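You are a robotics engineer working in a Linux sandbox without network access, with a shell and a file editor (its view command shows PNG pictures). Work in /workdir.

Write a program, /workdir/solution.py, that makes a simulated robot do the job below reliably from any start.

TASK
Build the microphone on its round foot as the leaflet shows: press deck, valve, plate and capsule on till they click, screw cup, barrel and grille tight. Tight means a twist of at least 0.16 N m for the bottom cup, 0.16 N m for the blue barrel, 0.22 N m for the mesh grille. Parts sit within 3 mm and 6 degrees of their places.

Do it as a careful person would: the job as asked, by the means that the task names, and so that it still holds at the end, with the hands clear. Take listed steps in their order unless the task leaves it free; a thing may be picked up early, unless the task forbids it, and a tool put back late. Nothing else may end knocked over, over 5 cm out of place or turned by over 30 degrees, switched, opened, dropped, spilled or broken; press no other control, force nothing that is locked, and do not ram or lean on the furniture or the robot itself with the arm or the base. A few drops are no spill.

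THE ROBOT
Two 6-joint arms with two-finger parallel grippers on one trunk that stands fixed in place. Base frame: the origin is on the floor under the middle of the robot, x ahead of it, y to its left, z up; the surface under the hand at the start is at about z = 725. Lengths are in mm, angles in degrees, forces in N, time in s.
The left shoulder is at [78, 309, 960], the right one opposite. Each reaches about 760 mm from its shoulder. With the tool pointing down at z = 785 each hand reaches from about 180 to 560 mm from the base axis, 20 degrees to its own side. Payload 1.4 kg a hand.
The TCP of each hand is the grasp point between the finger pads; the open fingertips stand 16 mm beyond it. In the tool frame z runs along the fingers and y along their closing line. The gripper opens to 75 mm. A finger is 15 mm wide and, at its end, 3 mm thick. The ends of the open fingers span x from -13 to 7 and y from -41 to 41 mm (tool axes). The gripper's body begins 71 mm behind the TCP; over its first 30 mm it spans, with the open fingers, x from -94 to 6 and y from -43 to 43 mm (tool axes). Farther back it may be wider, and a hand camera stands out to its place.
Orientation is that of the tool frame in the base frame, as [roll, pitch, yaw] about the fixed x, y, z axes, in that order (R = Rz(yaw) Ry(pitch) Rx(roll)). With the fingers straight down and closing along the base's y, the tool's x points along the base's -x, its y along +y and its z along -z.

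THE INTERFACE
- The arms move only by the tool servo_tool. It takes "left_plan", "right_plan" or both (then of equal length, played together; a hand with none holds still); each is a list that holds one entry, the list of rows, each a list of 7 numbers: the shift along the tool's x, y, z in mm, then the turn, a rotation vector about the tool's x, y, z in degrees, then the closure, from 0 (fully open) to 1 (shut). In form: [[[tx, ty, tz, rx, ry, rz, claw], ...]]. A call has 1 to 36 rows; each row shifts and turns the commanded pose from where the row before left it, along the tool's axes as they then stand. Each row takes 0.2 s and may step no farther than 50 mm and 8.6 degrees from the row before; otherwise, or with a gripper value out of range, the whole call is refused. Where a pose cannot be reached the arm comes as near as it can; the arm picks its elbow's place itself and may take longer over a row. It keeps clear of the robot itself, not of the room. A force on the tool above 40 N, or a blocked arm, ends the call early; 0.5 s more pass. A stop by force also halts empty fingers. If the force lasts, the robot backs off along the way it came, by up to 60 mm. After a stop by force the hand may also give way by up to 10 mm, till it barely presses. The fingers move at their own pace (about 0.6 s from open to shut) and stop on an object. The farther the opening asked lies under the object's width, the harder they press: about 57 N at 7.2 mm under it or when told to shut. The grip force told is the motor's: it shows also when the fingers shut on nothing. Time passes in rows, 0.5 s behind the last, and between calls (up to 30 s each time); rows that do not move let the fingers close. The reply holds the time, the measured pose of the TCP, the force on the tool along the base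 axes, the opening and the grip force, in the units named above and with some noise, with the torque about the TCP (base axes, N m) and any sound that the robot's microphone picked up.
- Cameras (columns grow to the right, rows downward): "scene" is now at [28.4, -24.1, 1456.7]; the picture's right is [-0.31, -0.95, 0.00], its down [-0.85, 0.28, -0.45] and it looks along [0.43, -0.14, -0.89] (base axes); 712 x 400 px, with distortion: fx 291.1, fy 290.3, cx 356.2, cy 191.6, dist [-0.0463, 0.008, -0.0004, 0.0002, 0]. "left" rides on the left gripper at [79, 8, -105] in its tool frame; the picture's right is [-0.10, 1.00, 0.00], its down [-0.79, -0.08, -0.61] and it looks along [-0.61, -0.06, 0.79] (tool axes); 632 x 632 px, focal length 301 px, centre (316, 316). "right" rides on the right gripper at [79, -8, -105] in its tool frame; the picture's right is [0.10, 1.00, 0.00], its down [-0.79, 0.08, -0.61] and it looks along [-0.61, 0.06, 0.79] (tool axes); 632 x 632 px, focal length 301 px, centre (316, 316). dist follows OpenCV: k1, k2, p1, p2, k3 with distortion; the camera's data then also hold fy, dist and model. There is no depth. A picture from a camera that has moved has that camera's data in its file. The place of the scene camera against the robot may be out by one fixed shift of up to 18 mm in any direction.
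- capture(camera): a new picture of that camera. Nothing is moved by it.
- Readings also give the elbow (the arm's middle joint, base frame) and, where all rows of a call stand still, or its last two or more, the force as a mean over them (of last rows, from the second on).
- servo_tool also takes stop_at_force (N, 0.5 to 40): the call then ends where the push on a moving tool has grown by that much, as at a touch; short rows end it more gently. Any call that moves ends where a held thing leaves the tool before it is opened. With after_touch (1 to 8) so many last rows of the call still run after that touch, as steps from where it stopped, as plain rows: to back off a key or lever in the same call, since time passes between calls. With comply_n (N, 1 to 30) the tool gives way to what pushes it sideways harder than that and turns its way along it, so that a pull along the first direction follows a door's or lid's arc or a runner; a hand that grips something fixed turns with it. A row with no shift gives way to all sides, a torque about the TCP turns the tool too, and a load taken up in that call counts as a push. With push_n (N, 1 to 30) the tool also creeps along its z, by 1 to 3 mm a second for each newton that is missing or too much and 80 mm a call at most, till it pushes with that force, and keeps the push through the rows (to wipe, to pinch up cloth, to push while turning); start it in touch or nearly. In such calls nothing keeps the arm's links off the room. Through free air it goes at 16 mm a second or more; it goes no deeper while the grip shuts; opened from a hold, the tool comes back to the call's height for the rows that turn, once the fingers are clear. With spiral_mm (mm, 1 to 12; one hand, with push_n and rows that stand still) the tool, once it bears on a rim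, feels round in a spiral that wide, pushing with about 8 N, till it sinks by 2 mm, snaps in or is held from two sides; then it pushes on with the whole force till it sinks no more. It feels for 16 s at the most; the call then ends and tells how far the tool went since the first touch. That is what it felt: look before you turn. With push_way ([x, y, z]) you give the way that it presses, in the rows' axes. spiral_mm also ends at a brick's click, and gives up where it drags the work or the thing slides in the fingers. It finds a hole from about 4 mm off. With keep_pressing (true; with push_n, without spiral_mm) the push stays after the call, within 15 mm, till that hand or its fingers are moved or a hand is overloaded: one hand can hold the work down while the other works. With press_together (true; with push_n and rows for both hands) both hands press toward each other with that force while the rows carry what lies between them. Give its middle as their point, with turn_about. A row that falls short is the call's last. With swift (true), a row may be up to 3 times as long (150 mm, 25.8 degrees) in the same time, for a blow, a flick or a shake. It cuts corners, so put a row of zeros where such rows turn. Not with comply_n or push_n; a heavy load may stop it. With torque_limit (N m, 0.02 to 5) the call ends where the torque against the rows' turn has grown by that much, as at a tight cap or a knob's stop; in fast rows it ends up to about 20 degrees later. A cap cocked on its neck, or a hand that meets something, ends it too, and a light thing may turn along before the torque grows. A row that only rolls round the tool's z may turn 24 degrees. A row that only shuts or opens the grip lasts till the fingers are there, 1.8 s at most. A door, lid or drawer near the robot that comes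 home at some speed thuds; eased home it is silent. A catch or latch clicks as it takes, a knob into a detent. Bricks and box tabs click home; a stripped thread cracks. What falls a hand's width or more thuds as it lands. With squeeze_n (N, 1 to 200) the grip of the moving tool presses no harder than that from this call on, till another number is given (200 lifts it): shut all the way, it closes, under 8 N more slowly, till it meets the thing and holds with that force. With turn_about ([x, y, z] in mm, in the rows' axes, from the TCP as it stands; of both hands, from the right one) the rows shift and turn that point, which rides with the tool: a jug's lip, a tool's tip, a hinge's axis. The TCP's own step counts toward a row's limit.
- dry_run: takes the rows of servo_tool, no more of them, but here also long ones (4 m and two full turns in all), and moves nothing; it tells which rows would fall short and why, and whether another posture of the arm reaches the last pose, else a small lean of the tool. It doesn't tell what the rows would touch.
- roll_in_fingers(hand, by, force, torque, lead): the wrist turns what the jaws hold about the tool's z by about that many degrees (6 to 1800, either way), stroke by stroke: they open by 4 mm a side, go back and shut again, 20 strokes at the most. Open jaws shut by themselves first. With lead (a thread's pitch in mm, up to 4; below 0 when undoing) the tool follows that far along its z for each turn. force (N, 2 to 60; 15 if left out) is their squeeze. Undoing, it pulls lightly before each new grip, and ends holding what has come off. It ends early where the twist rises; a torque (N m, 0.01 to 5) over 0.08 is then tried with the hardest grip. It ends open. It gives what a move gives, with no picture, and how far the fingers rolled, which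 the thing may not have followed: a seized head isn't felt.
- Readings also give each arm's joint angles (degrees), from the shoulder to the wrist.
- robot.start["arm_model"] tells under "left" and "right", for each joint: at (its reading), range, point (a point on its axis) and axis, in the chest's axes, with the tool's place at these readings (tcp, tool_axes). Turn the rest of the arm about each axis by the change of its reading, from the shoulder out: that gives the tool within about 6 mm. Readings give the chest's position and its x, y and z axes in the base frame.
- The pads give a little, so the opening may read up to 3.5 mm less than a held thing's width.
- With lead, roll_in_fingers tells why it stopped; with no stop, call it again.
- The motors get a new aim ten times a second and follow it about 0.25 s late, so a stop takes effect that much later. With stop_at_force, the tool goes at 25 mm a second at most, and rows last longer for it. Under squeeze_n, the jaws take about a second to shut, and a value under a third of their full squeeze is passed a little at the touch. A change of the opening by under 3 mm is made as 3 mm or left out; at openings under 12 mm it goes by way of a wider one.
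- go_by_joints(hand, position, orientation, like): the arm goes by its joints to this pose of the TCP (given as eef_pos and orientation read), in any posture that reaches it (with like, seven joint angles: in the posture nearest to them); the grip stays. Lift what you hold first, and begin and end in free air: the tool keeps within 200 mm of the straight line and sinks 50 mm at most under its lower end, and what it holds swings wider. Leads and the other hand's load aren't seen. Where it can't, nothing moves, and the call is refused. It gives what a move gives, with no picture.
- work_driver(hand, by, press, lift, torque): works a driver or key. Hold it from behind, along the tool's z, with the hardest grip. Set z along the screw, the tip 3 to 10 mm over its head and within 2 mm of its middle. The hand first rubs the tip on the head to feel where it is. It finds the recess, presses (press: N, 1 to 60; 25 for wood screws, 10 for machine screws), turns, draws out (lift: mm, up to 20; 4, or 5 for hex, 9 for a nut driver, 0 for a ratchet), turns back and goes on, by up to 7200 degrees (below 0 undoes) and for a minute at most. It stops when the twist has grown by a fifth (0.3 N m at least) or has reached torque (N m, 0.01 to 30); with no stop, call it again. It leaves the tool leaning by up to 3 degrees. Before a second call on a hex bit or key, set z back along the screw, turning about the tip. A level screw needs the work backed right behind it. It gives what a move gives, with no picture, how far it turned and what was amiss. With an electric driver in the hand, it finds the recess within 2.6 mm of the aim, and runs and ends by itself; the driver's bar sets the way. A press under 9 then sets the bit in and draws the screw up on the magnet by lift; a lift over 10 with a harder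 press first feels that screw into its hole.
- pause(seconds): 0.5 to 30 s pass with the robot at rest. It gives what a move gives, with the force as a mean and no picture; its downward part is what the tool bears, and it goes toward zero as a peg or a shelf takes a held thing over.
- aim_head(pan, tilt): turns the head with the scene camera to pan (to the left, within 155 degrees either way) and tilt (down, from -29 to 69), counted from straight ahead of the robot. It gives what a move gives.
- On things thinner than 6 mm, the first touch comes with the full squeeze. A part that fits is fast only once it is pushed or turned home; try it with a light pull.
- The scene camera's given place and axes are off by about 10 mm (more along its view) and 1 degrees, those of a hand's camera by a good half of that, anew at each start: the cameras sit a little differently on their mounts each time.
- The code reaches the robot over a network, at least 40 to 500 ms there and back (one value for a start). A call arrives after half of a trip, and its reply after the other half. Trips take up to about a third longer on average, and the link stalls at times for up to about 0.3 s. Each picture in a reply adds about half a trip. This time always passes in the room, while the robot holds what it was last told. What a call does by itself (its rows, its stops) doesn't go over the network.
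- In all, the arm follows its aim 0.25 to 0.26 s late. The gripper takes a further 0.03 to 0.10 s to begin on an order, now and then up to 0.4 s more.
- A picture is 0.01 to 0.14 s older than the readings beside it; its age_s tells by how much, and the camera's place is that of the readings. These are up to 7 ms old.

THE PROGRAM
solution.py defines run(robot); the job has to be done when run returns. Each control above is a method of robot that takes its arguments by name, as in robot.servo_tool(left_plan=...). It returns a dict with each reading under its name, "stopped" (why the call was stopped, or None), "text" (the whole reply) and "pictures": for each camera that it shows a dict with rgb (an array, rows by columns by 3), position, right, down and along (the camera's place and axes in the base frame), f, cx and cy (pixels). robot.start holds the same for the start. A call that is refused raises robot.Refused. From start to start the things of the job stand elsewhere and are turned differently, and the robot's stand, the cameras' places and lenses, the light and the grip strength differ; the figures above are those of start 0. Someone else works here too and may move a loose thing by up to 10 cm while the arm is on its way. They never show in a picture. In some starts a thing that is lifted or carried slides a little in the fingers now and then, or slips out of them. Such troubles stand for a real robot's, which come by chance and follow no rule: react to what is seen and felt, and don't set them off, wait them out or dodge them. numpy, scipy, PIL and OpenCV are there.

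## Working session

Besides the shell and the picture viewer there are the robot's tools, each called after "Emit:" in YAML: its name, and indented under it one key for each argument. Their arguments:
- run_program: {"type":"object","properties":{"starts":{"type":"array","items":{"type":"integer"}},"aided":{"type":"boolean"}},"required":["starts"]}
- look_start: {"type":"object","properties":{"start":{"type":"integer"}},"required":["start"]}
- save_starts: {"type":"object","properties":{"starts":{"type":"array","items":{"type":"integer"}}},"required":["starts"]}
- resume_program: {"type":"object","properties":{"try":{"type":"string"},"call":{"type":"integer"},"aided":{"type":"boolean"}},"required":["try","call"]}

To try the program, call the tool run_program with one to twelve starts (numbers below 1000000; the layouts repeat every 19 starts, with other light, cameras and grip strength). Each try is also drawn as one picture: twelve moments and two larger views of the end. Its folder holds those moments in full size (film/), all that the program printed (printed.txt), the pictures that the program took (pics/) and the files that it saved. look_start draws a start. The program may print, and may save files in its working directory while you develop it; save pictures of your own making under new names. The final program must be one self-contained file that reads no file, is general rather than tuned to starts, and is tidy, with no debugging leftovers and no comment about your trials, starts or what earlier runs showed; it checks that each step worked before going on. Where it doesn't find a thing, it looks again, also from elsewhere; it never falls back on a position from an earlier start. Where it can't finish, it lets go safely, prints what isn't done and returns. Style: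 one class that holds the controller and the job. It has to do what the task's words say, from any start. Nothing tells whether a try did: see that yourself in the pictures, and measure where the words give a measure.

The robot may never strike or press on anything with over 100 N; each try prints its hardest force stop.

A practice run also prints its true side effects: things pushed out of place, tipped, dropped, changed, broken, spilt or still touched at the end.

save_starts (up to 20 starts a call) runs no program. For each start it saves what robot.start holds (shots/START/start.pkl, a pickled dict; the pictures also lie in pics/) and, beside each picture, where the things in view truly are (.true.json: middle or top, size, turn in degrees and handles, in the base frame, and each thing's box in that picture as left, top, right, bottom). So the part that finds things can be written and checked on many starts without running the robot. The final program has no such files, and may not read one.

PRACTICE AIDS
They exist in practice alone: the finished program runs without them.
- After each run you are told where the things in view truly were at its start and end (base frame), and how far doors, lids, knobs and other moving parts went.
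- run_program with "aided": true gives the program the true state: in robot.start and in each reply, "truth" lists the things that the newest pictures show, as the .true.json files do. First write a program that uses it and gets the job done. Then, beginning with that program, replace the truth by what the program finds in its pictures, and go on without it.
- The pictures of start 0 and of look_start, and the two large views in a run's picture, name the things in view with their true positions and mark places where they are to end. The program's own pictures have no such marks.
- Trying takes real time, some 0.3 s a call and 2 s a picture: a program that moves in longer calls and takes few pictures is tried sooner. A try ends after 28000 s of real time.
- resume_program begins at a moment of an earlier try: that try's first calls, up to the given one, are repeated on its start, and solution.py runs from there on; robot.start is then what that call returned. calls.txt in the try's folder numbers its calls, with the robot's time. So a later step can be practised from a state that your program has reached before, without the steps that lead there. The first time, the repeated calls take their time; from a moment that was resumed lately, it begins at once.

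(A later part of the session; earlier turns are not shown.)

```bash
cd /workdir; sed -n 2,78p runs/004_start0/printed.txt | cut -c1-170 | awk 'NR<=28 || NR%2==0'; sed -n 102,125p runs/004_start0/printed.txt | cut -c1-170 | awk 'NR%2==0'; tail -1 runs/004_start0/printed.txt | cut -c1-600
```

```text
left t 3.8 to [350. 100. 860.] err [-3.4  7.3  2. ] [-0.1  0.2 -0.4] F [-1.7, 1.0, -0.3] None []
zero t 4.6 [-2.7  4.3  2.3] [-0.2  0.  -0.3] [-4.2, 2.0, -1.3] [-0.02, 0.0, -0.03] [33.7, 30.3, 0.0, 93.2, 56.4, 89.8, 3.5]
zero t 5.5 [-2.6  4.3  2.3] [-0.2  0.  -0.3] [-3.8, 2.9, -0.6] [-0.04, -0.02, -0.05] [33.7, 30.4, 0.0, 93.1, 56.4, 89.8, 3.5]
zero t 6.3 [-2.5  4.2  2.3] [-0.2  0.  -0.3] [-4.0, 2.8, -1.3] [0.02, -0.03, -0.03] [33.7, 30.4, 0.0, 93.1, 56.4, 89.8, 3.5]
ax0 1 t 7.1 [-2.4  3.9  2.4] [-0.3 -0.1 -0.2] [-2.9, 1.4, -0.2] [0.03, 0.02, -0.05] [33.8, 30.4, 0.0, 93.1, 56.3, 89.8, 3.5]
ax0 1 t 7.9 [-2.5  3.4  2.5] [-0.3 -0.1 -0.2] [-0.1, 0.5, 0.7] [-0.03, 0.02, -0.04] [33.8, 30.4, 0.0, 93.1, 56.3, 89.8, 3.6]
ax0 1 t 8.8 [-2.5  3.1  2.5] [-0.3 -0.2 -0.1] [1.5, -0.2, 1.2] [-0.01, 0.05, -0.02] [33.8, 30.4, 0.0, 93.1, 56.3, 89.8, 3.8]
ax0 1 t 9.6 [-5.3  4.8  0.9] [-0.1  0.3 -0.1] [2.6, -1.6, 0.3] [0.01, 0.06, -0.02] [33.8, 30.3, 0.0, 93.6, 56.3, 89.8, 3.8]
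ax0 1 t 10.4 [-8.   6.6 -1.3] [0.3 0.7 0. ] [3.3, -1.1, 0.7] [0.03, 0.06, -0.08] [33.9, 30.3, 0.0, 94.2, 56.2, 89.8, 3.8]
ax0 1 t 11.2 [-9.9  7.5 -3.3] [ 0.5  1.  -0.1] [4.0, -1.9, 0.8] [0.02, 0.03, -0.05] [33.9, 30.3, 0.0, 94.8, 55.9, 89.8, 3.8]
ax0 -1 t 12.1 [-10.    7.6  -3.4] [ 0.5  1.  -0.1] [3.0, -0.4, -0.8] [0.05, 0.02, 0.0] [33.9, 30.3, 0.0, 94.9, 55.9, 89.8, 3.8]
ax0 -1 t 12.9 [-10.1   7.7  -3.4] [ 0.5  1.  -0.1] [0.4, -0.1, -1.1] [0.0, 0.01, -0.06] [33.9, 30.3, 0.0, 94.9, 55.9, 89.8, 3.8]
ax0 -1 t 13.7 [-9.9  7.6 -3.3] [ 0.5  1.  -0.1] [-1.6, 2.1, -1.1] [-0.04, 0.01, -0.02] [33.9, 30.3, 0.0, 94.8, 56.0, 89.8, 3.8]
ax0 -1 t 14.6 [-6.8  5.3 -1.2] [ 0.   0.4 -0.1] [-1.7, 3.3, -0.3] [0.01, 0.03, -0.03] [33.9, 30.3, 0.0, 94.1, 56.0, 89.8, 3.8]
ax0 -1 t 15.4 [-3.   3.2  1.1] [-0.3 -0.2 -0.1] [-3.5, 2.9, -0.7] [-0.03, -0.05, -0.02] [33.9, 30.3, 0.0, 93.3, 56.0, 89.8, 3.8]
ax0 -1 t 16.2 [-0.8  1.5  2.8] [-0.6 -0.6 -0.1] [-3.5, 2.5, -1.0] [-0.05, -0.06, 0.01] [33.9, 30.4, 0.0, 92.8, 56.0, 89.8, 3.8]
ax0 -1 t 17.0 [1.1 0.3 2. ] [-0.5 -0.5 -0.1] [-3.4, 2.5, -0.3] [-0.05, 0.01, -0.04] [33.9, 31.0, 0.0, 92.1, 56.2, 89.8, 3.8]
ax0 -1 t 17.8 [ 3.2 -0.7  2.6] [-0.6 -0.6 -0.1] [-3.8, 2.5, -0.2] [-0.01, -0.06, -0.02] [33.9, 31.3, 0.0, 91.4, 56.5, 89.8, 3.8]
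ax0 -1 t 18.7 [ 4.5 -1.7  2.1] [-0.5 -0.5 -0.1] [-4.5, 3.1, -1.2] [-0.01, -0.01, 0.02] [33.8, 31.9, 0.0, 90.8, 56.7, 89.8, 3.8]
ax0 -1 t 19.5 [ 5.9 -2.6  2.7] [-0.5 -0.5 -0.1] [-4.2, 2.8, -0.6] [-0.03, -0.03, 0.0] [33.8, 32.1, 0.0, 90.2, 57.0, 89.8, 3.8]
ax0 -1 t 20.3 [ 7.1 -3.8  2. ] [-0.5 -0.5 -0.1] [-3.7, 2.3, -0.5] [-0.02, -0.04, -0.05] [33.9, 32.6, 0.0, 89.6, 57.2, 89.8, 3.8]
ax0 -1 t 21.1 [ 9.5 -5.2  1.9] [-0.6 -0.6 -0.1] [-3.8, 2.0, -0.8] [-0.03, -0.04, -0.01] [33.9, 33.0, 0.0, 88.8, 57.3, 89.8, 3.8]
ax0 1 t 21.9 [ 9.6 -5.1  2.1] [-0.6 -0.6 -0.1] [-1.9, 1.2, -0.4] [-0.02, -0.02, -0.03] [33.9, 33.0, 0.0, 88.8, 57.4, 89.8, 3.8]
ax0 1 t 22.8 [ 9.7 -5.3  2.1] [-0.6 -0.6 -0.1] [-0.4, 0.3, 0.3] [-0.04, -0.04, -0.05] [33.9, 33.0, 0.0, 88.8, 57.3, 89.8, 3.8]
ax0 1 t 23.6 [ 7.7 -4.3  0.7] [-0.4 -0.2 -0.1] [2.1, -0.6, 0.4] [0.0, 0.0, -0.01] [33.9, 33.0, 0.0, 89.2, 57.3, 89.8, 3.8]
ax0 1 t 24.4 [ 5.  -2.2 -0.9] [-0.1  0.3 -0.1] [2.1, -2.2, -0.9] [-0.01, 0.03, 0.01] [33.9, 33.0, 0.0, 89.8, 57.3, 89.8, 3.8]
ax0 1 t 25.2 [ 1.4  0.  -3.8] [ 0.4  0.8 -0.1] [2.6, -1.8, -0.7] [0.03, 0.03, -0.05] [33.9, 33.0, 0.0, 90.6, 57.3, 89.8, 3.8]
ax0 1 t 26.1 [-1.   1.2 -5.6] [ 0.6  1.2 -0.1] [4.2, -2.1, -0.1] [-0.01, 0.04, -0.03] [33.9, 33.0, 0.0, 91.2, 57.1, 89.8, 3.8]
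ax1 1 t 27.8 [ 0.1  2.7 -5.6] [0.6 1.2 0.1] [3.0, -2.8, 0.0] [0.02, 0.07, 0.04] [33.6, 32.9, 0.0, 91.3, 57.1, 89.8, 3.7]
ax1 1 t 29.4 [ 0.7  4.  -5.4] [0.5 1.1 0. ] [4.7, -3.8, -0.6] [0.01, 0.03, 0.07] [33.5, 32.8, 0.0, 91.3, 57.1, 89.8, 3.5]
ax1 1 t 31.1 [ 1.9  8.6 -5.5] [0.6 1.2 0.1] [3.5, -3.1, -0.5] [-0.01, 0.05, 0.04] [32.8, 32.6, 0.0, 91.7, 57.0, 89.8, 2.9]
ax1 -1 t 32.8 [ 1.4  8.1 -5.6] [0.6 1.3 0. ] [2.1, -1.4, -0.7] [0.01, 0.03, -0.01] [32.9, 32.6, 0.0, 91.7, 57.0, 89.8, 2.9]
ax1 -1 t 34.4 [ 0.6  7.2 -5.7] [ 0.6  1.3 -0.2] [1.7, -0.2, -0.8] [0.0, 0.01, -0.02] [33.1, 32.6, 0.0, 91.7, 57.0, 89.8, 3.0]
ax1 -1 t 36.1 [-1.4  3.9 -5.6] [ 0.6  1.2 -0.2] [1.7, -1.1, -1.0] [0.03, 0.03, -0.05] [33.7, 32.6, 0.0, 91.7, 57.0, 89.8, 3.5]
ax1 -1 t 37.7 [-3.2  1.4 -5.2] [ 0.6  1.2 -0.2] [2.1, -1.4, 0.4] [0.0, 0.03, -0.03] [34.1, 32.6, 0.0, 91.7, 57.0, 89.8, 4.0]
ax1 -1 t 39.4 [-4.8 -1.1 -5.2] [ 0.6  1.3 -0.2] [0.2, -0.6, -0.8] [0.01, 0.0, -0.04] [34.5, 32.6, 0.0, 91.7, 57.0, 89.8, 4.4]
ax1 -1 t 41.0 [-7.9 -5.8 -5. ] [ 0.6  1.2 -0.2] [0.3, -0.1, -1.1] [0.02, 0.04, -0.05] [35.4, 32.6, 0.0, 91.6, 57.1, 89.8, 5.2]
ax1 1 t 42.7 [-7.4 -5.3 -4.9] [0.6 1.2 0. ] [0.7, -1.6, -0.8] [0.02, 0.03, -0.03] [35.2, 32.6, 0.0, 91.6, 57.0, 89.8, 5.2]
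ax1 1 t 44.4 [-6.3 -4.2 -5.1] [0.6 1.2 0.1] [1.4, -1.7, 0.5] [-0.01, 0.04, 0.02] [35.0, 32.6, 0.0, 91.7, 57.0, 89.8, 5.1]
ax1 1 t 46.0 [-5.3 -2.5 -5.2] [0.6 1.2 0.1] [-0.2, -1.1, -0.5] [0.0, 0.01, 0.01] [34.7, 32.6, 0.0, 91.7, 57.0, 89.8, 4.8]
ax2 1 t 47.7 [-3.8 -2.1 -5.3] [0.4 0.9 0. ] [0.4, -2.3, -1.1] [0.04, 0.06, 0.06] [34.6, 32.6, 0.0, 91.7, 56.8, 89.8, 4.6]
ax2 1 t 49.3 [-1.4 -3.7 -6.7] [-0.   0.4  0. ] [1.7, -2.4, 0.8] [0.01, 0.04, 0.0] [34.5, 32.6, 0.0, 91.8, 55.8, 89.8, 4.6]
ax2 1 t 51.0 [-1.1 -3.9 -8.1] [-0.1  0.2  0. ] [1.7, -2.2, 1.2] [0.04, 0.05, 0.07] [34.5, 32.6, 0.0, 92.1, 55.4, 89.8, 4.6]
ax2 -1 t 52.6 [-1.1 -3.7 -8. ] [-0.1  0.2  0.1] [0.9, -0.2, 0.4] [-0.02, 0.01, 0.04] [34.5, 32.6, 0.0, 92.1, 55.4, 89.8, 4.6]
ax2 -1 t 54.3 [-1.5 -3.2 -7.7] [-0.   0.4  0.1] [1.5, -1.1, -0.7] [-0.04, 0.01, 0.03] [34.5, 32.6, 0.0, 92.1, 55.6, 89.8, 4.6]
ax2 -1 t 55.9 [-2.9 -1.9 -7.1] [0.3 0.7 0.1] [-0.6, -0.8, -1.8] [-0.05, -0.03, -0.01] [34.5, 32.5, 0.0, 92.1, 56.0, 89.8, 4.6]
ax2 -1 t 57.5 [-4.9 -0.5 -6.1] [0.6 1.2 0.1] [-1.1, -0.1, -2.1] [-0.02, -0.04, 0.04] [34.5, 32.5, 0.0, 92.1, 56.7, 89.8, 4.5]
ax2 -1 t 59.2 [-6.   0.5 -4.3] [0.9 1.5 0. ] [-1.3, 0.4, -2.3] [-0.05, -0.01, 0.03] [34.4, 32.4, 0.0, 91.8, 57.4, 89.8, 4.5]
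ax2 -1 t 60.9 [-5.6  0.5 -0.8] [0.8 1.5 0. ] [-0.8, 0.2, -2.1] [-0.07, -0.03, 0.02] [34.4, 32.3, 0.0, 91.2, 58.2, 89.8, 4.4]
ax2 1 t 62.5 [-5.6  0.6 -0.7] [0.8 1.5 0. ] [1.0, -0.6, -1.4] [0.0, 0.02, 0.03] [34.4, 32.3, 0.0, 91.2, 58.3, 89.8, 4.4]
ax2 1 t 64.1 [-5.1  0.3 -0.8] [0.7 1.4 0. ] [1.2, -1.2, -0.5] [0.0, 0.06, 0.04] [34.4, 32.3, 0.0, 91.2, 58.1, 89.8, 4.4]
ax2 1 t 65.8 [-2.4 -1.6 -1.7] [0.3 0.7 0. ] [3.5, -2.3, -0.1] [0.0, 0.05, 0.04] [34.4, 32.3, 0.0, 91.3, 57.3, 89.8, 4.4]
ax4 1 t 87.7 [-1.6  0.6 -1.5] [0.9 0.4 0.1] [-4.0, 1.8, -0.7] [-0.03, -0.08, 0.0] [34.3, 32.2, 0.0, 91.3, 57.4, 90.5, 4.5]
ax4 1 t 89.3 [-0.5 -0.5  1.3] [1.3 1.3 0.1] [-5.0, 3.6, -0.4] [0.04, -0.09, 0.03] [34.3, 33.2, 0.0, 89.2, 59.4, 90.4, 4.5]
ax4 1 t 91.0 [-1.4 -0.3  2. ] [1.9 2.5 0.1] [-4.8, 0.9, -0.4] [0.0, -0.06, 0.04] [34.3, 34.3, 0.0, 87.7, 61.2, 90.1, 4.4]
ax4 -1 t 92.7 [-0.6 -0.5  2.4] [1.8 2.4 0.2] [0.7, -2.0, 0.8] [0.08, 0.07, -0.02] [34.3, 34.2, 0.0, 87.6, 61.1, 90.1, 4.4]
ax4 -1 t 94.3 [-1.3 -0.2 -3.4] [1.6 2.1 0.2] [3.1, -2.1, 0.1] [0.02, 0.01, -0.03] [34.3, 34.2, 0.0, 88.9, 59.5, 90.2, 4.5]
ax4 -1 t 96.0 [-1.9  0.4 -5.4] [1.  1.2 0.2] [3.6, -2.3, -0.7] [0.06, 0.04, 0.01] [34.3, 33.1, 0.0, 91.0, 57.4, 90.2, 4.5]
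ax4 -1 t 97.6 [-2.   0.2 -5.2] [0.5 0.2 0.2] [3.8, -3.4, -0.5] [0.05, 0.02, 0.03] [34.3, 32.1, 0.0, 92.4, 56.0, 90.3, 4.5]
ax4 -1 t 99.3 [-1.9  0.1 -4.1] [-0.4 -1.1  0.2] [3.7, -3.4, -0.4] [0.0, 0.07, -0.01] [34.3, 30.5, 0.0, 94.3, 54.0, 90.3, 4.5]
ax4 -1 t 101.0 [-1.4 -0.3 -4.6] [-1.3 -2.4  0.2] [4.1, -2.4, 0.2] [0.03, 0.02, -0.03] [34.3, 29.4, 0.0, 95.9, 52.1, 90.3, 4.5]
ax4 1 t 102.6 [-2.7  0.3 -4.7] [-1.1 -2.1  0.2] [-1.5, 1.6, -1.2] [-0.02, -0.05, -0.01] [34.4, 29.4, 0.0, 96.0, 52.3, 90.3, 4.5]
ax4 1 t 104.3 [-0.8 -0.3  0.7] [-1.  -2.   0.2] [-4.1, 2.7, -0.9] [-0.01, -0.02, 0.01] [34.3, 29.4, 0.0, 94.6, 53.7, 90.3, 4.5]
ax4 1 t 105.9 [ 0.4 -1.2  1.6] [-0.4 -0.8  0.2] [-3.8, 2.7, -0.4] [-0.02, -0.04, 0.02] [34.3, 30.9, 0.0, 92.4, 55.9, 90.2, 4.5]
{'stopped': None, 'text': 'left hand would fall short: row 1 (row 1: joint 4 at its end (1 is at the shoulder); short by 278.0 mm and 0.0 degrees; no clear posture reaches the last pose from here)', 'left hand would fall short': 'row 1 (row 1: joint 4 at its end (1 is at the shoulder); short by 278.0 mm and 0.0 degrees; no clear posture reaches the last pose from here)', 'truth': [{'name': 'round microphone foot', 'centre': [587.0, 15.0, 761.0], 'size': [124.0, 124.0, 49.0], 'yaw': 109.0, 'tilt': 0, 'foot_top_z': [737.0, 786.0]}, {'name': 'copper transformer', 'centre': [575.0, 206.0, 748.0], 
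```

```bash
cd /workdir; cat > dev/base1.py <<'E'
import numpy as np, pickle, time
from scipy.spatial.transform import Rotation as Rot
np.set_printoptions(precision=1, suppress=True, linewidth=200)
DOWN = np.array([[-1.,0,0],[0,1,0],[0,0,-1]])
def rot(ax, deg):
    v = {'x':[1,0,0],'y':[0,1,0],'z':[0,0,1]}[ax] if isinstance(ax,str) else ax
    v = np.array(v,float)
    return Rot.from_rotvec(v/np.linalg.norm(v)*np.radians(deg)).as_matrix()
def rv(R): return Rot.from_matrix(R).as_rotvec()
J6=[0,1,3,4,5,6]
class Kin:
    def __init__(s,m,chest):
        s.at=np.array(m['at'])[J6]; s.rng=np.array(m['range'])[J6]
        s.pt=np.array(m['point'])[J6]+chest; s.ax=np.array(m['axis'])[J6]; s.ax/=np.linalg.norm(s.ax,axis=1)[:,None]
        s.p0=np.array(m['tcp'])+chest; u,_,vt=np.linalg.svd(np.array(m['tool_axes']).T); s.R0=u@vt
    def fk(s,q):
        R=np.eye(3); t=np.zeros(3); A=[];P=[]
        Rs=Rot.from_rotvec(s.ax*np.radians(q-s.at)[:,None]).as_matrix()
        for i in range(6):
            A.append(R@s.ax[i]); P.append(R@s.pt[i]+t)
            t=t+R@(s.pt[i]-Rs[i]@s.pt[i]); R=R@Rs[i]
        p=R@s.p0+t; A=np.array(A); P=np.array(P)
        return p,R@s.R0,np.vstack([np.cross(A,p-P).T,A.T])
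    def ik(s,p,R,q0=None,margin=3):
        q=np.array(s.at if q0 is None else q0,float)
        W=np.array([1,1,1,300,300,300.])
        for i in range(40):
            pp,RR,J=s.fk(q); e=np.r_[p-pp,rv(R@RR.T)]*W
            if np.linalg.norm(e)<0.02: return q
            J=J*W[:,None]; d=np.degrees(np.linalg.solve(J.T@J+25*np.eye(6),J.T@e)); d*=min(1,20/np.abs(d).max())
            q=np.clip(q+d,s.rng[:,0]+margin,s.rng[:,1]-margin)
        return None
class B:
    def __init__(s, robot):
        s.r = robot; s.last = robot.start; s.claw={'left':0.,'right':0.}; s.log=[]
        s.cmd = {h: s.pose(h) for h in ('left','right')}
        s.kin={h:Kin(robot.start['arm_model'][h],np.array(robot.start['chest position'])) for h in ('left','right')}
        s.truth={t['name']:t for t in robot.start.get('truth',[])}
    def pose(s,h):
        return np.array(s.last[h+'_eef_pos'],float), Rot.from_euler('xyz', s.last[h+'_orientation'], degrees=True).as_matrix()
    def q(s,h): return np.array(s.last[h+'_joint angles'])[J6]
    def rows(s,h,p,R,step=40,turn=8,frm=None):
        p0,R0 = frm or s.cmd[h]
        v = rv(R0.T@R)
        n = int(max(1,np.ceil(np.linalg.norm(p-p0)/step),np.ceil(np.degrees(np.linalg.norm(v))/turn)))
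        out=[]
        for i in range(n):
            Ri = R0@Rot.from_rotvec(v*i/n).as_matrix()
            out.append([*(Ri.T@(p-p0)/n),*np.degrees(v/n),s.claw[h]])
        return [[float(v) for v in r] for r in out]
    def servo(s,h,rows,**k):
        s.last = s.r.servo_tool(**{h+'_plan':[rows]},**k); return s.last
    def move(s,h,p,R,hold=0,frm=None,quiet=True,**k):
        p=np.array(p,float)
        rows = s.rows(h,p,R,frm=frm)+[[0,0,0,0,0,0,s.claw[h]]]*hold
        for i in range(0,len(rows),36): s.servo(h,rows[i:i+36],**k)
        s.cmd[h]=(p,R)
        q,Q=s.pose(h)
        if not quiet or s.last['stopped'] or np.linalg.norm(q-p)>18: print(h,'t',s.last['time'],'to',p,'err',q-p,np.degrees(rv(Q@R.T)),'F',s.last[h+'_force'],s.last['stopped'])
    def jmove(s,h,p,R,hold=2):
        k=s.kin[h]; q0=k.ik(*s.cmd[h],s.q(h),0); q1=k.ik(p,R,q0)
        if q1 is None: q1=k.ik(p,R)
        p0,R0=s.cmd[h]; rows=[]
        n=int(np.ceil(np.abs(q1-q0).max()/8))+1
        for i in range(1,n+1):
            pp,RR,_=k.fk(q0+(q1-q0)*i/n); rows+=s.rows(h,pp,RR,frm=(p0,R0),step=49,turn=8.5); p0,R0=pp,RR
        rows+=[[0,0,0,0,0,0,s.claw[h]]]*hold
        for i in range(0,len(rows),36): s.servo(h,rows[i:i+36])
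        s.cmd[h]=(p0,R0)
        q,Q=s.pose(h)
        if s.last['stopped'] or np.linalg.norm(q-p)>18: print(h,'t',s.last['time'],'to',p,'err',q-p,np.degrees(rv(Q@R.T)),'F',s.last[h+'_force'],s.last['stopped'])
    def snap(s,cam,name=None):
        r=s.r.capture(camera=cam)
        for t in r.get('truth',[]): s.truth[t['name']]=t
        s.log.append(dict(name=name,cam=cam,pic=r['pictures'][cam],truth=r.get('truth'),read={k:v for k,v in s.last.items() if k not in('pictures','truth','text')},cmd=dict(s.cmd))); return r
    def save(s):
        pickle.dump(s.log,open('log.pkl','wb'))
E
python3 - <<'E'
import sys; sys.path.insert(0,'dev')
from base1 import *
d=pickle.load(open('shots/0/start.pkl','rb'))
K={h:Kin(d['arm_model'][h],np.array(d['chest position'])) for h in ('left','right')}
for s in range(19):
    e=pickle.load(open(f'shots/{s}/start.pkl','rb'))
    out=[]
    for h in K:
        p,R,_=K[h].fk(np.array(e['arm_model'][h]['at'])[J6]); out+= [p-e[h+'_eef_pos'],p-e['arm_model'][h]['tcp']-e['chest position']]
        Rr=Rot.from_euler('xyz', e[h+'_orientation'], degrees=True).as_matrix()
        pc=e['pictures'][h]
        out+=[Rr.T@(pc['position']-e[h+'_eef_pos']),pc['f']]
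    print(s,*out)
for h in K:
    Rr=Rot.from_euler('xyz', d[h+'_orientation'], degrees=True).as_matrix(); pc=d['pictures'][h]
    with np.printoptions(precision=4): print(np.array([Rr.T@pc[k] for k in ('right','down','along')]))
E
```

```text
0 [-0.3  0.2  0.1] [0. 0. 0.] [  80.6    6.8 -104.9] 300.9 [0.  0.2 0.1] [ 0. -0.  0.] [  78.9   -7.7 -104.9] 300.9
1 [-0.2  0.2  0.1] [ 0.1  0.2 -0.1] [  80.3    7.3 -104.9] 300.9 [0.4 0.1 0. ] [ 0.2  0.1 -0.1] [  78.7   -8.1 -104.7] 300.9
2 [-0.1  0.4  0.1] [-0.   0.2  0.1] [  78.3    8.4 -104.9] 300.9 [0.3 0.2 0.2] [0.  0.2 0.1] [  79.5   -8.1 -104.9] 300.9
3 [-0.2  0.1 -0.1] [-0.   0.   0.1] [  78.4    8.3 -104.7] 300.9 [0.3 0.4 0.2] [0.1 0.1 0.3] [  79.3   -7.9 -104.9] 300.9
4 [-0.3  0.2  0.1] [-0.   0.  -0.1] [  79.8    8.8 -104.9] 300.9 [0.2 0.3 0.1] [0. 0. 0.] [  78.7   -8.2 -104.8] 300.9
5 [-0.2  0.5 -0.1] [0.1 0.2 0.1] [  79.3    9.  -105. ] 300.9 [0.1 0.3 0.3] [0.2 0.1 0.3] [  79.1   -8.1 -105.3] 300.9
6 [0.1 0.2 0.1] [ 0.1  0.4 -0. ] [  77.8    7.8 -104.9] 300.9 [0.1 0.4 0.1] [0.2 0.4 0. ] [  79.6   -7.7 -105.2] 300.9
7 [-0.1  0.5  0.1] [0.  0.1 0. ] [  80.1    7.1 -104.3] 300.9 [ 0.2 -0.  -0. ] [0.1 0.1 0.2] [  78.6   -7.8 -104.9] 300.9
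8 [0.1 0.6 0.4] [0.2 0.1 0.1] [  79.7    8.8 -105. ] 300.9 [-0.   0.3  0.1] [0.3 0.1 0.1] [  78.9   -8.  -104.9] 300.9
9 [-0.1  0.2 -0. ] [0.1 0.2 0.2] [  78.6    6.4 -105. ] 300.9 [0.4 0.4 0. ] [0.  0.3 0.2] [  79.1   -7.  -105. ] 300.9
10 [-0.3  0.3  0.2] [0.  0.  0.1] [  80.3    8.6 -104.9] 300.9 [0.2 0.3 0.5] [0.1 0.1 0.2] [  79.    -8.  -105.2] 300.9
11 [-0.2  0.4 -0. ] [-0.   0.2  0.2] [  79.3    6.5 -104.7] 300.9 [0.2 0.3 0.2] [0.1 0.2 0.2] [  79.4   -7.  -104.9] 300.9
12 [0.1 0.4 0.1] [-0.1  0.1 -0. ] [  80.1    7.2 -105. ] 300.9 [0.2 0.4 0. ] [-0.   0.1  0. ] [  78.8   -7.3 -104.8] 300.9
13 [-0.2  0.1 -0.1] [ 0.  -0.  -0.1] [  78.5    6.8 -104.7] 300.9 [0.2 0.5 0.2] [0.1 0.1 0. ] [  79.4   -7.4 -105.1] 300.9
14 [-0.2  0.4  0.2] [ 0.1  0.2 -0.1] [  78.1    7.7 -104.9] 300.9 [-0.1  0.2  0.4] [ 0.1  0.2 -0. ] [  80.    -8.  -105.2] 300.9
15 [-0.2 -0.  -0. ] [-0.1 -0.  -0. ] [  78.8    8.4 -104.8] 300.9 [0.3 0.3 0.2] [0.1 0.  0.1] [  79.2   -8.1 -104.9] 300.9
16 [ 0.   0.3 -0.1] [-0.1  0.2  0.1] [  78.3    6.8 -102.7] 300.9 [-0.   0.   0.4] [-0.   0.2  0.3] [  79.1   -7.9 -105.1] 300.9
17 [-0.1  0.3 -0.1] [-0.   0.3  0. ] [  79.     8.9 -104.7] 300.9 [ 0.1  0.6 -0. ] [0.  0.3 0.2] [  79.5   -8.  -104.7] 300.9
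18 [0.1 0.5 0. ] [ 0.2 -0.  -0.1] [  79.4    9.4 -104.7] 300.9 [0.2 0.2 0.1] [ 0.3 -0.   0. ] [  78.9   -8.4 -105. ] 300.9
[[-0.0985  0.9951 -0.0006]
 [-0.7865 -0.0782 -0.6126]
 [-0.6096 -0.0599  0.7903]]
[[ 0.0973  0.9953 -0.0007]
 [-0.7865  0.0765 -0.6129]
 [-0.6098  0.0601  0.7902]]
```

```bash
cd /workdir; cat dev/base1.py > solution.py; cat >> solution.py <<'E'
def run(robot):
    b=B(robot)
    CAM=np.array([79,0,-105.])
    b.jmove('right',[250,-420,1000],rot('z',-30)@DOWN)
    b.jmove('left',[250,420,1000],rot('z',30)@DOWN)
    names={'left':["round microphone foot","bottom cup","valve deck","slim glass valve","copper transformer","green circuit card","blue barrel"],
           'right':["gold capsule","capsule plate","mesh grille","red trim ring","yellow windscreen"]}
    for h in names:
        sh=np.array([60,300 if h=='left' else -300])
        for n in names[h]:
            c=np.array(b.truth[n]['centre'],float)
            az=np.degrees(np.arctan2(c[1]-sh[1],c[0]-sh[0]))
            for yaw,tilt in ((0,0),(0,20),(0,42),(-60,30),(60,30)):
                R=rot('z',az+yaw)@rot('y',-tilt)@DOWN
                d=R@np.array([-np.sin(np.radians(15)),0,np.cos(np.radians(15))])
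                for D in range(165,260,5):
                    cam=c-d*D; p=cam-R@CAM
                    if (p+R[:,2]*16)[2]>800 and cam[2]>835: break
                if b.kin[h].ik(p,R) is None: print('no',n,yaw,tilt); continue
                p0,R0=b.cmd[h]
                b.move(h,p0+[0,0,40],R0); b.jmove(h,p+[0,0,40],R,hold=0) if b.kin[h].ik(p+[0,0,40],R) is not None else None
                b.jmove(h,p,R,hold=3); b.snap(h,n)
        p0,R0=b.cmd[h]; b.move(h,p0+[0,0,60],R0)
        b.jmove(h,[250,sh[1]*1.4,1000],rot('z',sh[1]/10)@DOWN)
    b.save()
E
```

```text
(no output)
```

Emit:
run_program:
  starts: [0]
  aided: true

```text
start 0: the program crashed; ended at 6 s after 3 calls; force stops 0; side effects: none; picture: runs/005_start0/film.png
truly, at the start (base frame, mm): round microphone foot middle [587.0, 15.0, 761.0], turned 109.0 degrees; copper transformer middle [575.0, 206.0, 748.0], turned -156.0 degrees; green circuit card middle [411.0, 198.0, 767.0], turned -90.0 degrees; red trim ring middle [491.0, -331.0, 741.0], turned -9.0 degrees; yellow windscreen middle [317.0, -329.0, 752.0], turned 78.0 degrees; bottom cup middle [456.0, 195.0, 751.0], turned -91.0 degrees; valve deck middle [472.0, 75.0, 752.0], turned -8.0 degrees; slim glass valve middle [533.0, 149.0, 746.0], turned 127.0 degrees; blue barrel middle [306.0, 177.0, 748.0], turned 4.0 degrees; capsule plate middle [478.0, -167.0, 748.0], turned -105.0 degrees; gold capsule middle [323.0, -13.0, 733.0], turned 161.0 degrees; mesh grille middle [379.0, -227.0, 761.0], turned 10.0 degrees; teal t-shirt middle [503.0, 465.0, 760.0], its own corners (two of the hem, then the upper outer ends) [[423.0, 471.0, 727.0], [502.0, 491.0, 726.0], [521.0, 367.0, 726.0], [443.0, 538.0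, 728.0]], the middle of its top edge [596.0, 413.0, 727.0], 18% lying open; microphone parts board middle [520.0, -30.0, 737.0], turned -90.0 degrees; red synth plug middle [400.0, -426.0, 744.0], turned 0.0 degrees; red synth plug middle [437.0, -426.0, 744.0], turned 0.0 degrees
truly, at the end (base frame, mm): round microphone foot middle [587.0, 15.0, 761.0], turned 109.0 degrees; copper transformer middle [575.0, 206.0, 748.0], turned -156.0 degrees; green circuit card middle [411.0, 198.0, 767.0], turned -90.0 degrees; red trim ring middle [491.0, -331.0, 741.0], turned -9.0 degrees; yellow windscreen middle [317.0, -329.0, 752.0], turned 78.0 degrees; bottom cup middle [456.0, 195.0, 751.0], turned -91.0 degrees; valve deck middle [472.0, 75.0, 752.0], turned -8.0 degrees; slim glass valve middle [533.0, 149.0, 746.0], turned 127.0 degrees; blue barrel middle [306.0, 177.0, 748.0], turned 4.0 degrees; capsule plate middle [478.0, -167.0, 748.0], turned -105.0 degrees; gold capsule middle [323.0, -13.0, 733.0], turned 161.0 degrees; mesh grille middle [379.0, -227.0, 761.0], turned 10.0 degrees; red synth plug middle [400.0, -426.0, 744.0], turned 0.0 degrees; red synth plug middle [437.0, -426.0, 744.0], turned 0.0 degrees; red synth lead middle [419.0, -550.0, 740.0]; blue synth plug middle [474.0, -426.0, 744.0], turned 0.0 degrees
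no round microphone foot 0 0
no round microphone foot 0 20
Traceback (most recent call last):
  File "solution.py", line 98, in run
    b.move(h,p0+[0,0,40],R0); b.jmove(h,p+[0,0,40],R,hold=0) if b.kin[h].ik(p+[0,0,40],R) is not None else None
                              ~~~~~~~^^^^^^^^^^^^^^^^^^^^^^^
  File "solution.py", line 64, in jmove
    n=int(np.ceil(np.abs(q1-q0).max()/8))+1
                         ~~^~~
TypeError: unsupported operand type(s) for -: 'float' and 'NoneType'
```

```bash
cd /workdir; python3 - <<'E'
s=open('solution.py').read()
s=s.replace("""b.move(h,p0+[0,0,40],R0); b.jmove(h,p+[0,0,40],R,hold=0) if b.kin[h].ik(p+[0,0,40],R) is not None else None
""","""for pp,RR in ((p0,R0),(p,R)):
                    u=np.r_[(sh-pp[:2])/np.linalg.norm(sh-pp[:2])*25,35]
                    if b.kin[h].ik(pp+u,RR) is not None: b.jmove(h,pp+u,RR,hold=0)
""").replace("p0,R0=b.cmd[h]; b.move(h,p0+[0,0,60],R0)","p0,R0=b.cmd[h]; b.move(h,p0+[-40,0,60],R0)")
open('solution.py','w').write(s)
E
```

```text
(no output)
```

Emit:
run_program:
  starts: [0]
  aided: true

```text
start 0: the program ran to its end; ended at 319 s after 216 calls; force stops 0; side effects: none; picture: runs/006_start0/film.png
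truly, at the start (base frame, mm): round microphone foot middle [587.0, 15.0, 761.0], turned 109.0 degrees; copper transformer middle [575.0, 206.0, 748.0], turned -156.0 degrees; green circuit card middle [411.0, 198.0, 767.0], turned -90.0 degrees; red trim ring middle [491.0, -331.0, 741.0], turned -9.0 degrees; yellow windscreen middle [317.0, -329.0, 752.0], turned 78.0 degrees; bottom cup middle [456.0, 195.0, 751.0], turned -91.0 degrees; valve deck middle [472.0, 75.0, 752.0], turned -8.0 degrees; slim glass valve middle [533.0, 149.0, 746.0], turned 127.0 degrees; blue barrel middle [306.0, 177.0, 748.0], turned 4.0 degrees; capsule plate middle [478.0, -167.0, 748.0], turned -105.0 degrees; gold capsule middle [323.0, -13.0, 733.0], turned 161.0 degrees; mesh grille middle [379.0, -227.0, 761.0], turned 10.0 degrees; teal t-shirt middle [503.0, 465.0, 760.0], its own corners (two of the hem, then the upper outer ends) [[423.0, 471.0, 727.0], [502.0, 491.0, 726.0], [521.0, 367.0, 726.0], [443.0, 538.0, 728.0]], the middle of its top edge [596.0, 413.0, 727.0], 18% lying open; microphone parts board middle [520.0, -30.0, 737.0], turned -90.0 degrees; red synth plug middle [400.0, -426.0, 744.0], turned 0.0 degrees; red synth plug middle [437.0, -426.0, 744.0], turned 0.0 degrees
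truly, at the end (base frame, mm): round microphone foot middle [587.0, 15.0, 761.0], turned 109.0 degrees; copper transformer middle [575.0, 206.0, 748.0], turned -156.0 degrees; green circuit card middle [411.0, 198.0, 767.0], turned -90.0 degrees; red trim ring middle [491.0, -331.0, 741.0], turned -9.0 degrees; yellow windscreen middle [317.0, -329.0, 752.0], turned 78.0 degrees; bottom cup middle [456.0, 195.0, 751.0], turned -91.0 degrees; valve deck middle [472.0, 75.0, 752.0], turned -8.0 degrees; slim glass valve middle [533.0, 149.0, 746.0], turned 127.0 degrees; blue barrel middle [306.0, 177.0, 748.0], turned 4.0 degrees; capsule plate middle [478.0, -167.0, 748.0], turned -105.0 degrees; gold capsule middle [323.0, -13.0, 733.0], turned 161.0 degrees; mesh grille middle [379.0, -227.0, 761.0], turned 10.0 degrees; red synth plug middle [400.0, -426.0, 744.0], turned 0.0 degrees; red synth plug middle [437.0, -426.0, 744.0], turned 0.0 degrees; blue synth plug middle [474.0, -426.0, 744.0], turned 0.0 degrees; blue synth plug middle [511.0, -426.0, 744.0], turned 0.0 degrees
no round microphone foot 0 0
no round microphone foot 0 20
no round microphone foot -60 30
no round microphone foot 60 30
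no valve deck 0 0
no slim glass valve 0 0
no copper transformer 0 0
left t 156.5 to [297.6 181.2 812.7] err [-16.6   8.2  31.3] [0.1 0.3 0.2] F [-0.6, -1.6, 2.9] None
left t 158.2 to [275.2 192.4 847.7] err [-16.2   7.5  25.9] [-0.4 -0.7  0.1] F [-1.9, -1.8, -2.4] None
left t 160.8 to [283.7 187.5 851.8] err [-17.4  10.8  25.9] [ 1.1 -0.3  2.2] F [-3.3, 0.5, -1.3] None
left t 162.6 to [306.  176.3 816.8] err [-22.5  13.9  25.5] [ 1.   0.7 -0.1] F [-3.4, 1.8, 0.2] None
left t 164.0 to [283.7 187.5 851.8] err [-16.3   9.8  21.3] [0.9 0.3 0.1] F [-1.4, -1.1, -1.9] None
left t 168.3 to [284.2 188.5 851.8] err [-22.    9.6  26. ] [ 0.3  2.7 -2.6] F [1.9, -1.0, 0.6] None
left t 170.1 to [306.6 177.4 816.8] err [-21.    6.8  31. ] [-0.5  0.6 -0.2] F [-0.7, 1.1, 1.2] None
left t 171.3 to [266.6 177.4 876.8] err [-10.7   1.4  23.6] [-1.6 -0.4 -0.8] F [-0.3, 1.5, -0.1] None
left t 174.6 to [250, np.float64(420.0), 1000] err [-19.4  10.8  25.7] [1.  0.1 0.2] F [-2.7, -2.1, -3.0] None
right t 308.6 to [ 307.6 -327.9  816.7] err [-16.2   2.2  28.3] [-0.1  0.   0.2] F [-0.4, 0.0, 2.5] None
right t 310.2 to [ 282.8 -325.1  851.7] err [-14.4   0.8  19.2] [-0.1 -0.6 -0.2] F [-0.6, 1.5, -2.3] None
right t 311.0 to [ 293.9 -329.7  852.2] err [-29.9   5.7  16.4] [-7.  -9.5 59.5] F [0.3, 1.5, -1.7] None
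right t 312.9 to [ 318.7 -332.9  817.2] err [-27.9  29.   32.4] [ -7.2 -10.4  59.8] F [0.8, -1.1, 1.8] None
right t 314.3 to [ 293.9 -329.7  852.2] err [-24.1   6.8  19.4] [ -7.9 -10.8  58. ] F [-0.5, 1.8, -3.4] None
right t 315.2 to [ 294.6 -323.1  852.2] err [-31.2   1.3  16.7] [  4.4 -10.6 -60.3] F [-1.2, 0.9, -2.7] None
right t 317.0 to [ 319.5 -325.6  817.2] err [-34.1 -22.3  29.9] [  4.3 -11.5 -60. ] F [-0.4, 0.6, 1.5] None
right t 319.1 to [250, np.float64(-420.0), 1000] err [  11.9   94.  -132.6] [-12.9 -39.1  23.3] F [-0.5, -1.2, -2.6] None
```

```bash
cd /workdir; cat > dev/viz.py <<'E'
import pickle,numpy as np,cv2
from PIL import Image
def proj(pc,P):
    d=np.atleast_2d(P)-pc['position']; z=d@pc['along']
    return np.stack([pc['cx']+pc['f']*(d@pc['right'])/z,pc['cy']+pc['f']*(d@pc['down'])/z],-1)
def crop(im,c,r,out=300,flip=True):
    s=out/(2*r); M=np.array([[s,0,out/2-s*c[0]],[0,s,out/2-s*c[1]]])
    o=cv2.warpAffine(im,M,(out,out),flags=cv2.INTER_CUBIC)
    return np.ascontiguousarray(o[::-1,::-1]) if flip else o
def sheet(ims,n,path):
    ims=list(ims)
    while len(ims)%n: ims.append(np.zeros_like(ims[0]))
    Image.fromarray(np.vstack([np.hstack(ims[i:i+n]) for i in range(0,len(ims),n)])).save(path)
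E
python3 - <<'E'
import sys; sys.path.insert(0,'dev')
from viz import *
L=pickle.load(open('runs/006_start0/log.pkl','rb'))
ims=[]
for l in L:
    t=[t for t in l['truth'] if t['name']==l['name']]
    if not t: continue
    t=t[0]; c=proj(l['pic'],t['centre'])[0]; D=np.linalg.norm(l['pic']['position']-t['centre'])
    ims.append(crop(l['pic']['rgb'],c,(max(t['size'])*0.62+12)*301/D,280))
print(len(ims))
sheet(ims[:25],5,'/tmp/v/a.png'); sheet(ims[25:],6,'/tmp/v/b.png')
E
```

```text
53
```

View /tmp/v/a.png

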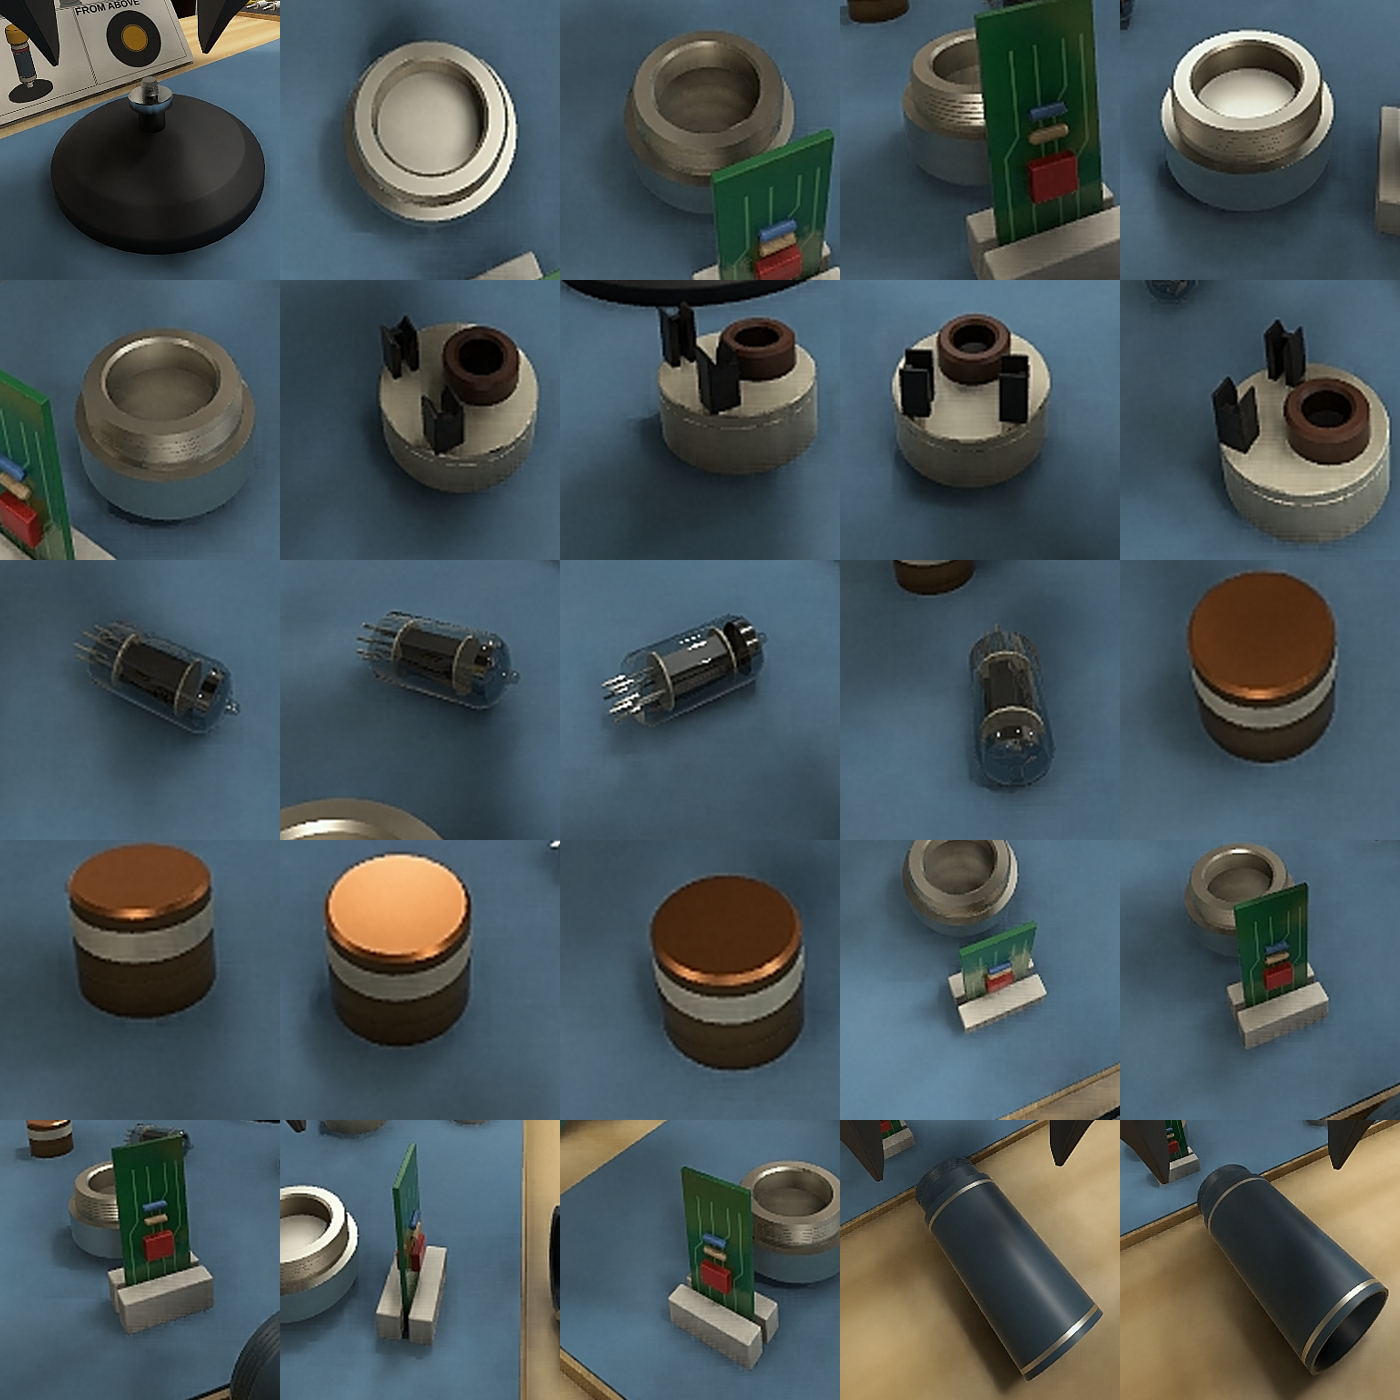

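View /tmp/v/b.png

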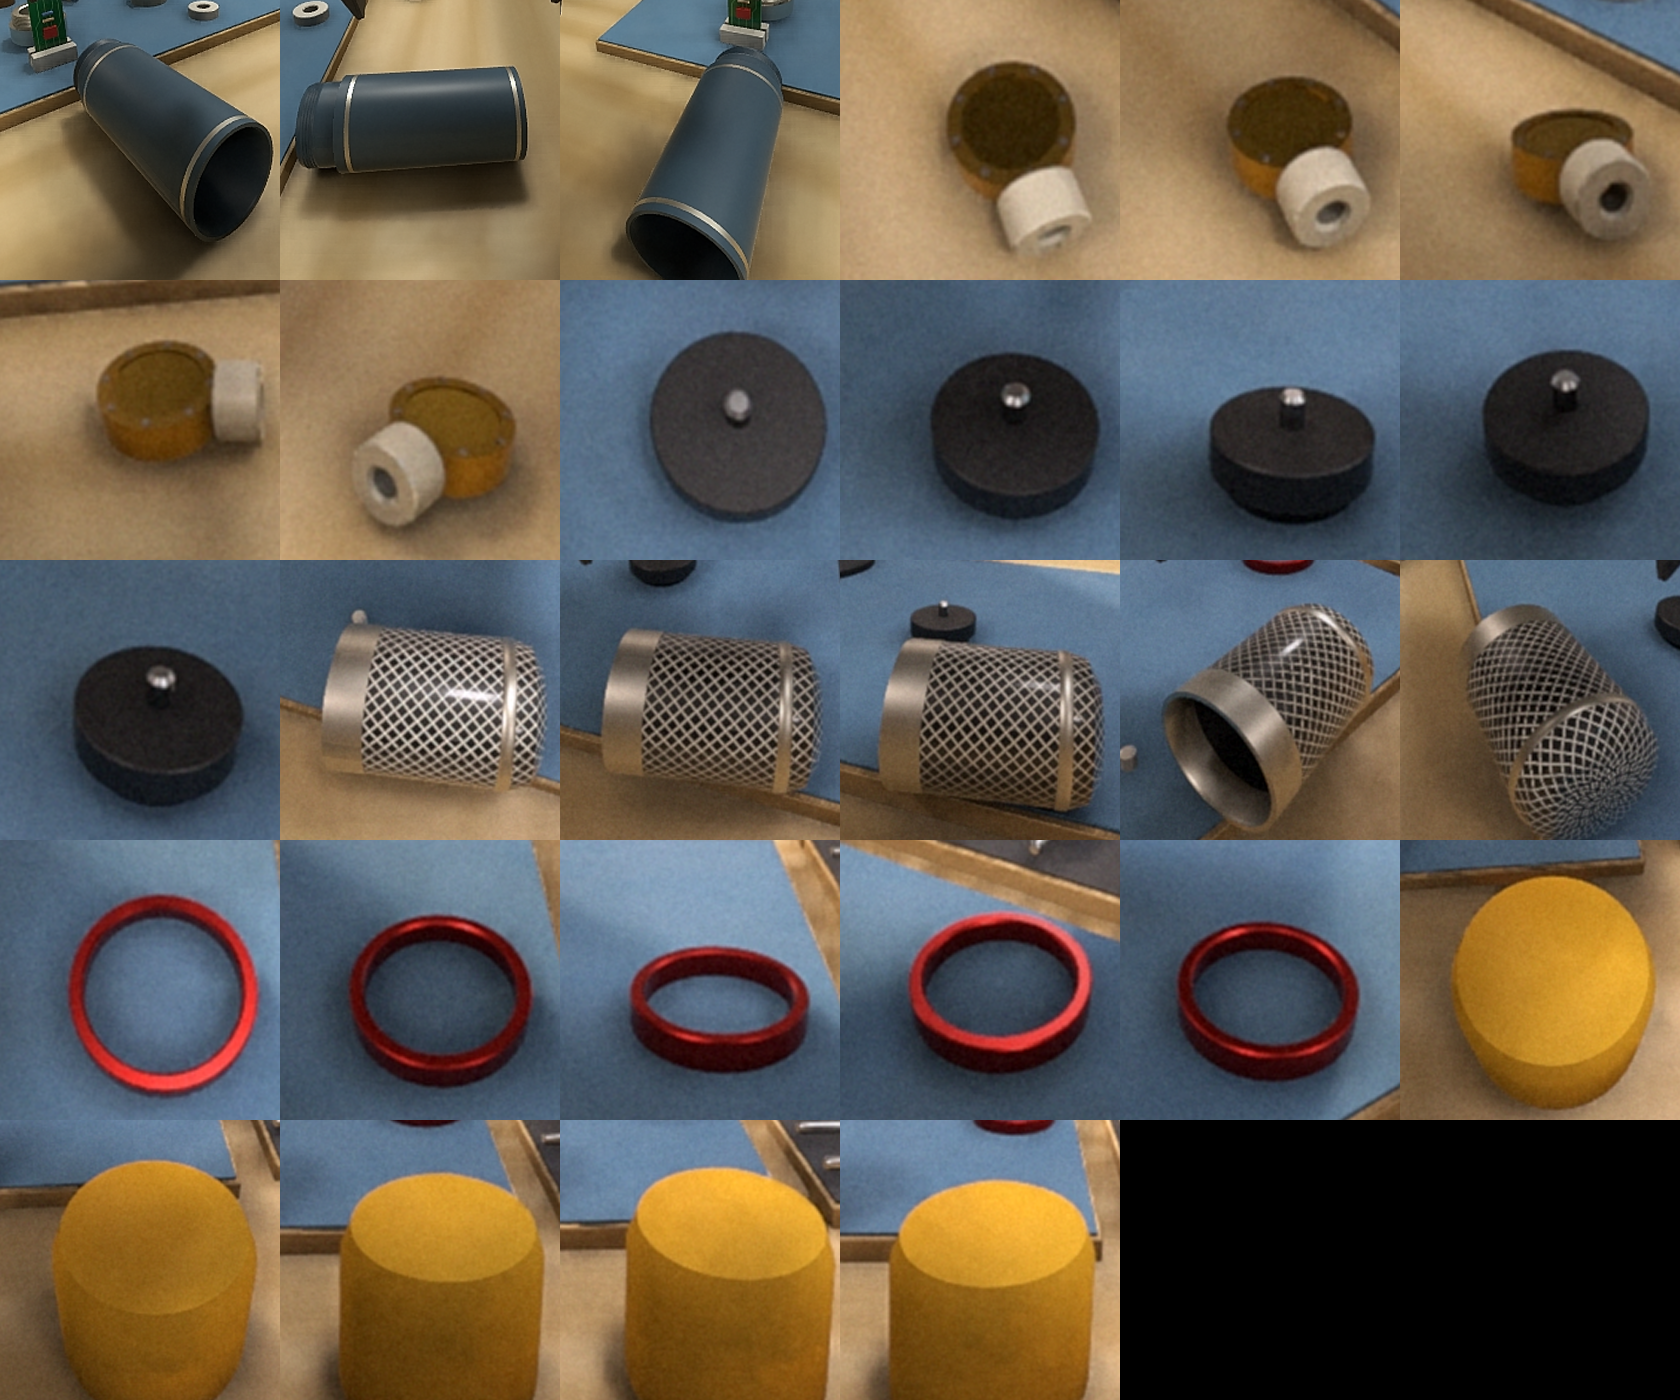

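```bash
cd /workdir; python3 - <<'E'
import sys; sys.path.insert(0,'dev')
from viz import *
L=pickle.load(open('runs/006_start0/log.pkl','rb'))
l=L[0]; c=proj(l['pic'],[587,15,761])[0]
im=(255*(l['pic']['rgb']/255.)**0.6).astype(np.uint8)
ims=[crop(im,c,110,500),crop(im,c+[-8,48],36,500)]
M=pickle.load(open('runs/003_start0/log.pkl','rb'))
P=[r['pictures'][c]['rgb'][::-1,::-1] for n,c,r in M]
ims+=[crop(P[6],(105,280+240),75,500,False),crop(P[3],(385,280+115),50,500,False),crop(P[3],(475,280+115),50,500,False),crop(P[10],(128,280+115),55,500,False)]
sheet(ims,3,'/tmp/v/a.png')
E
```

```text
(no output)
```

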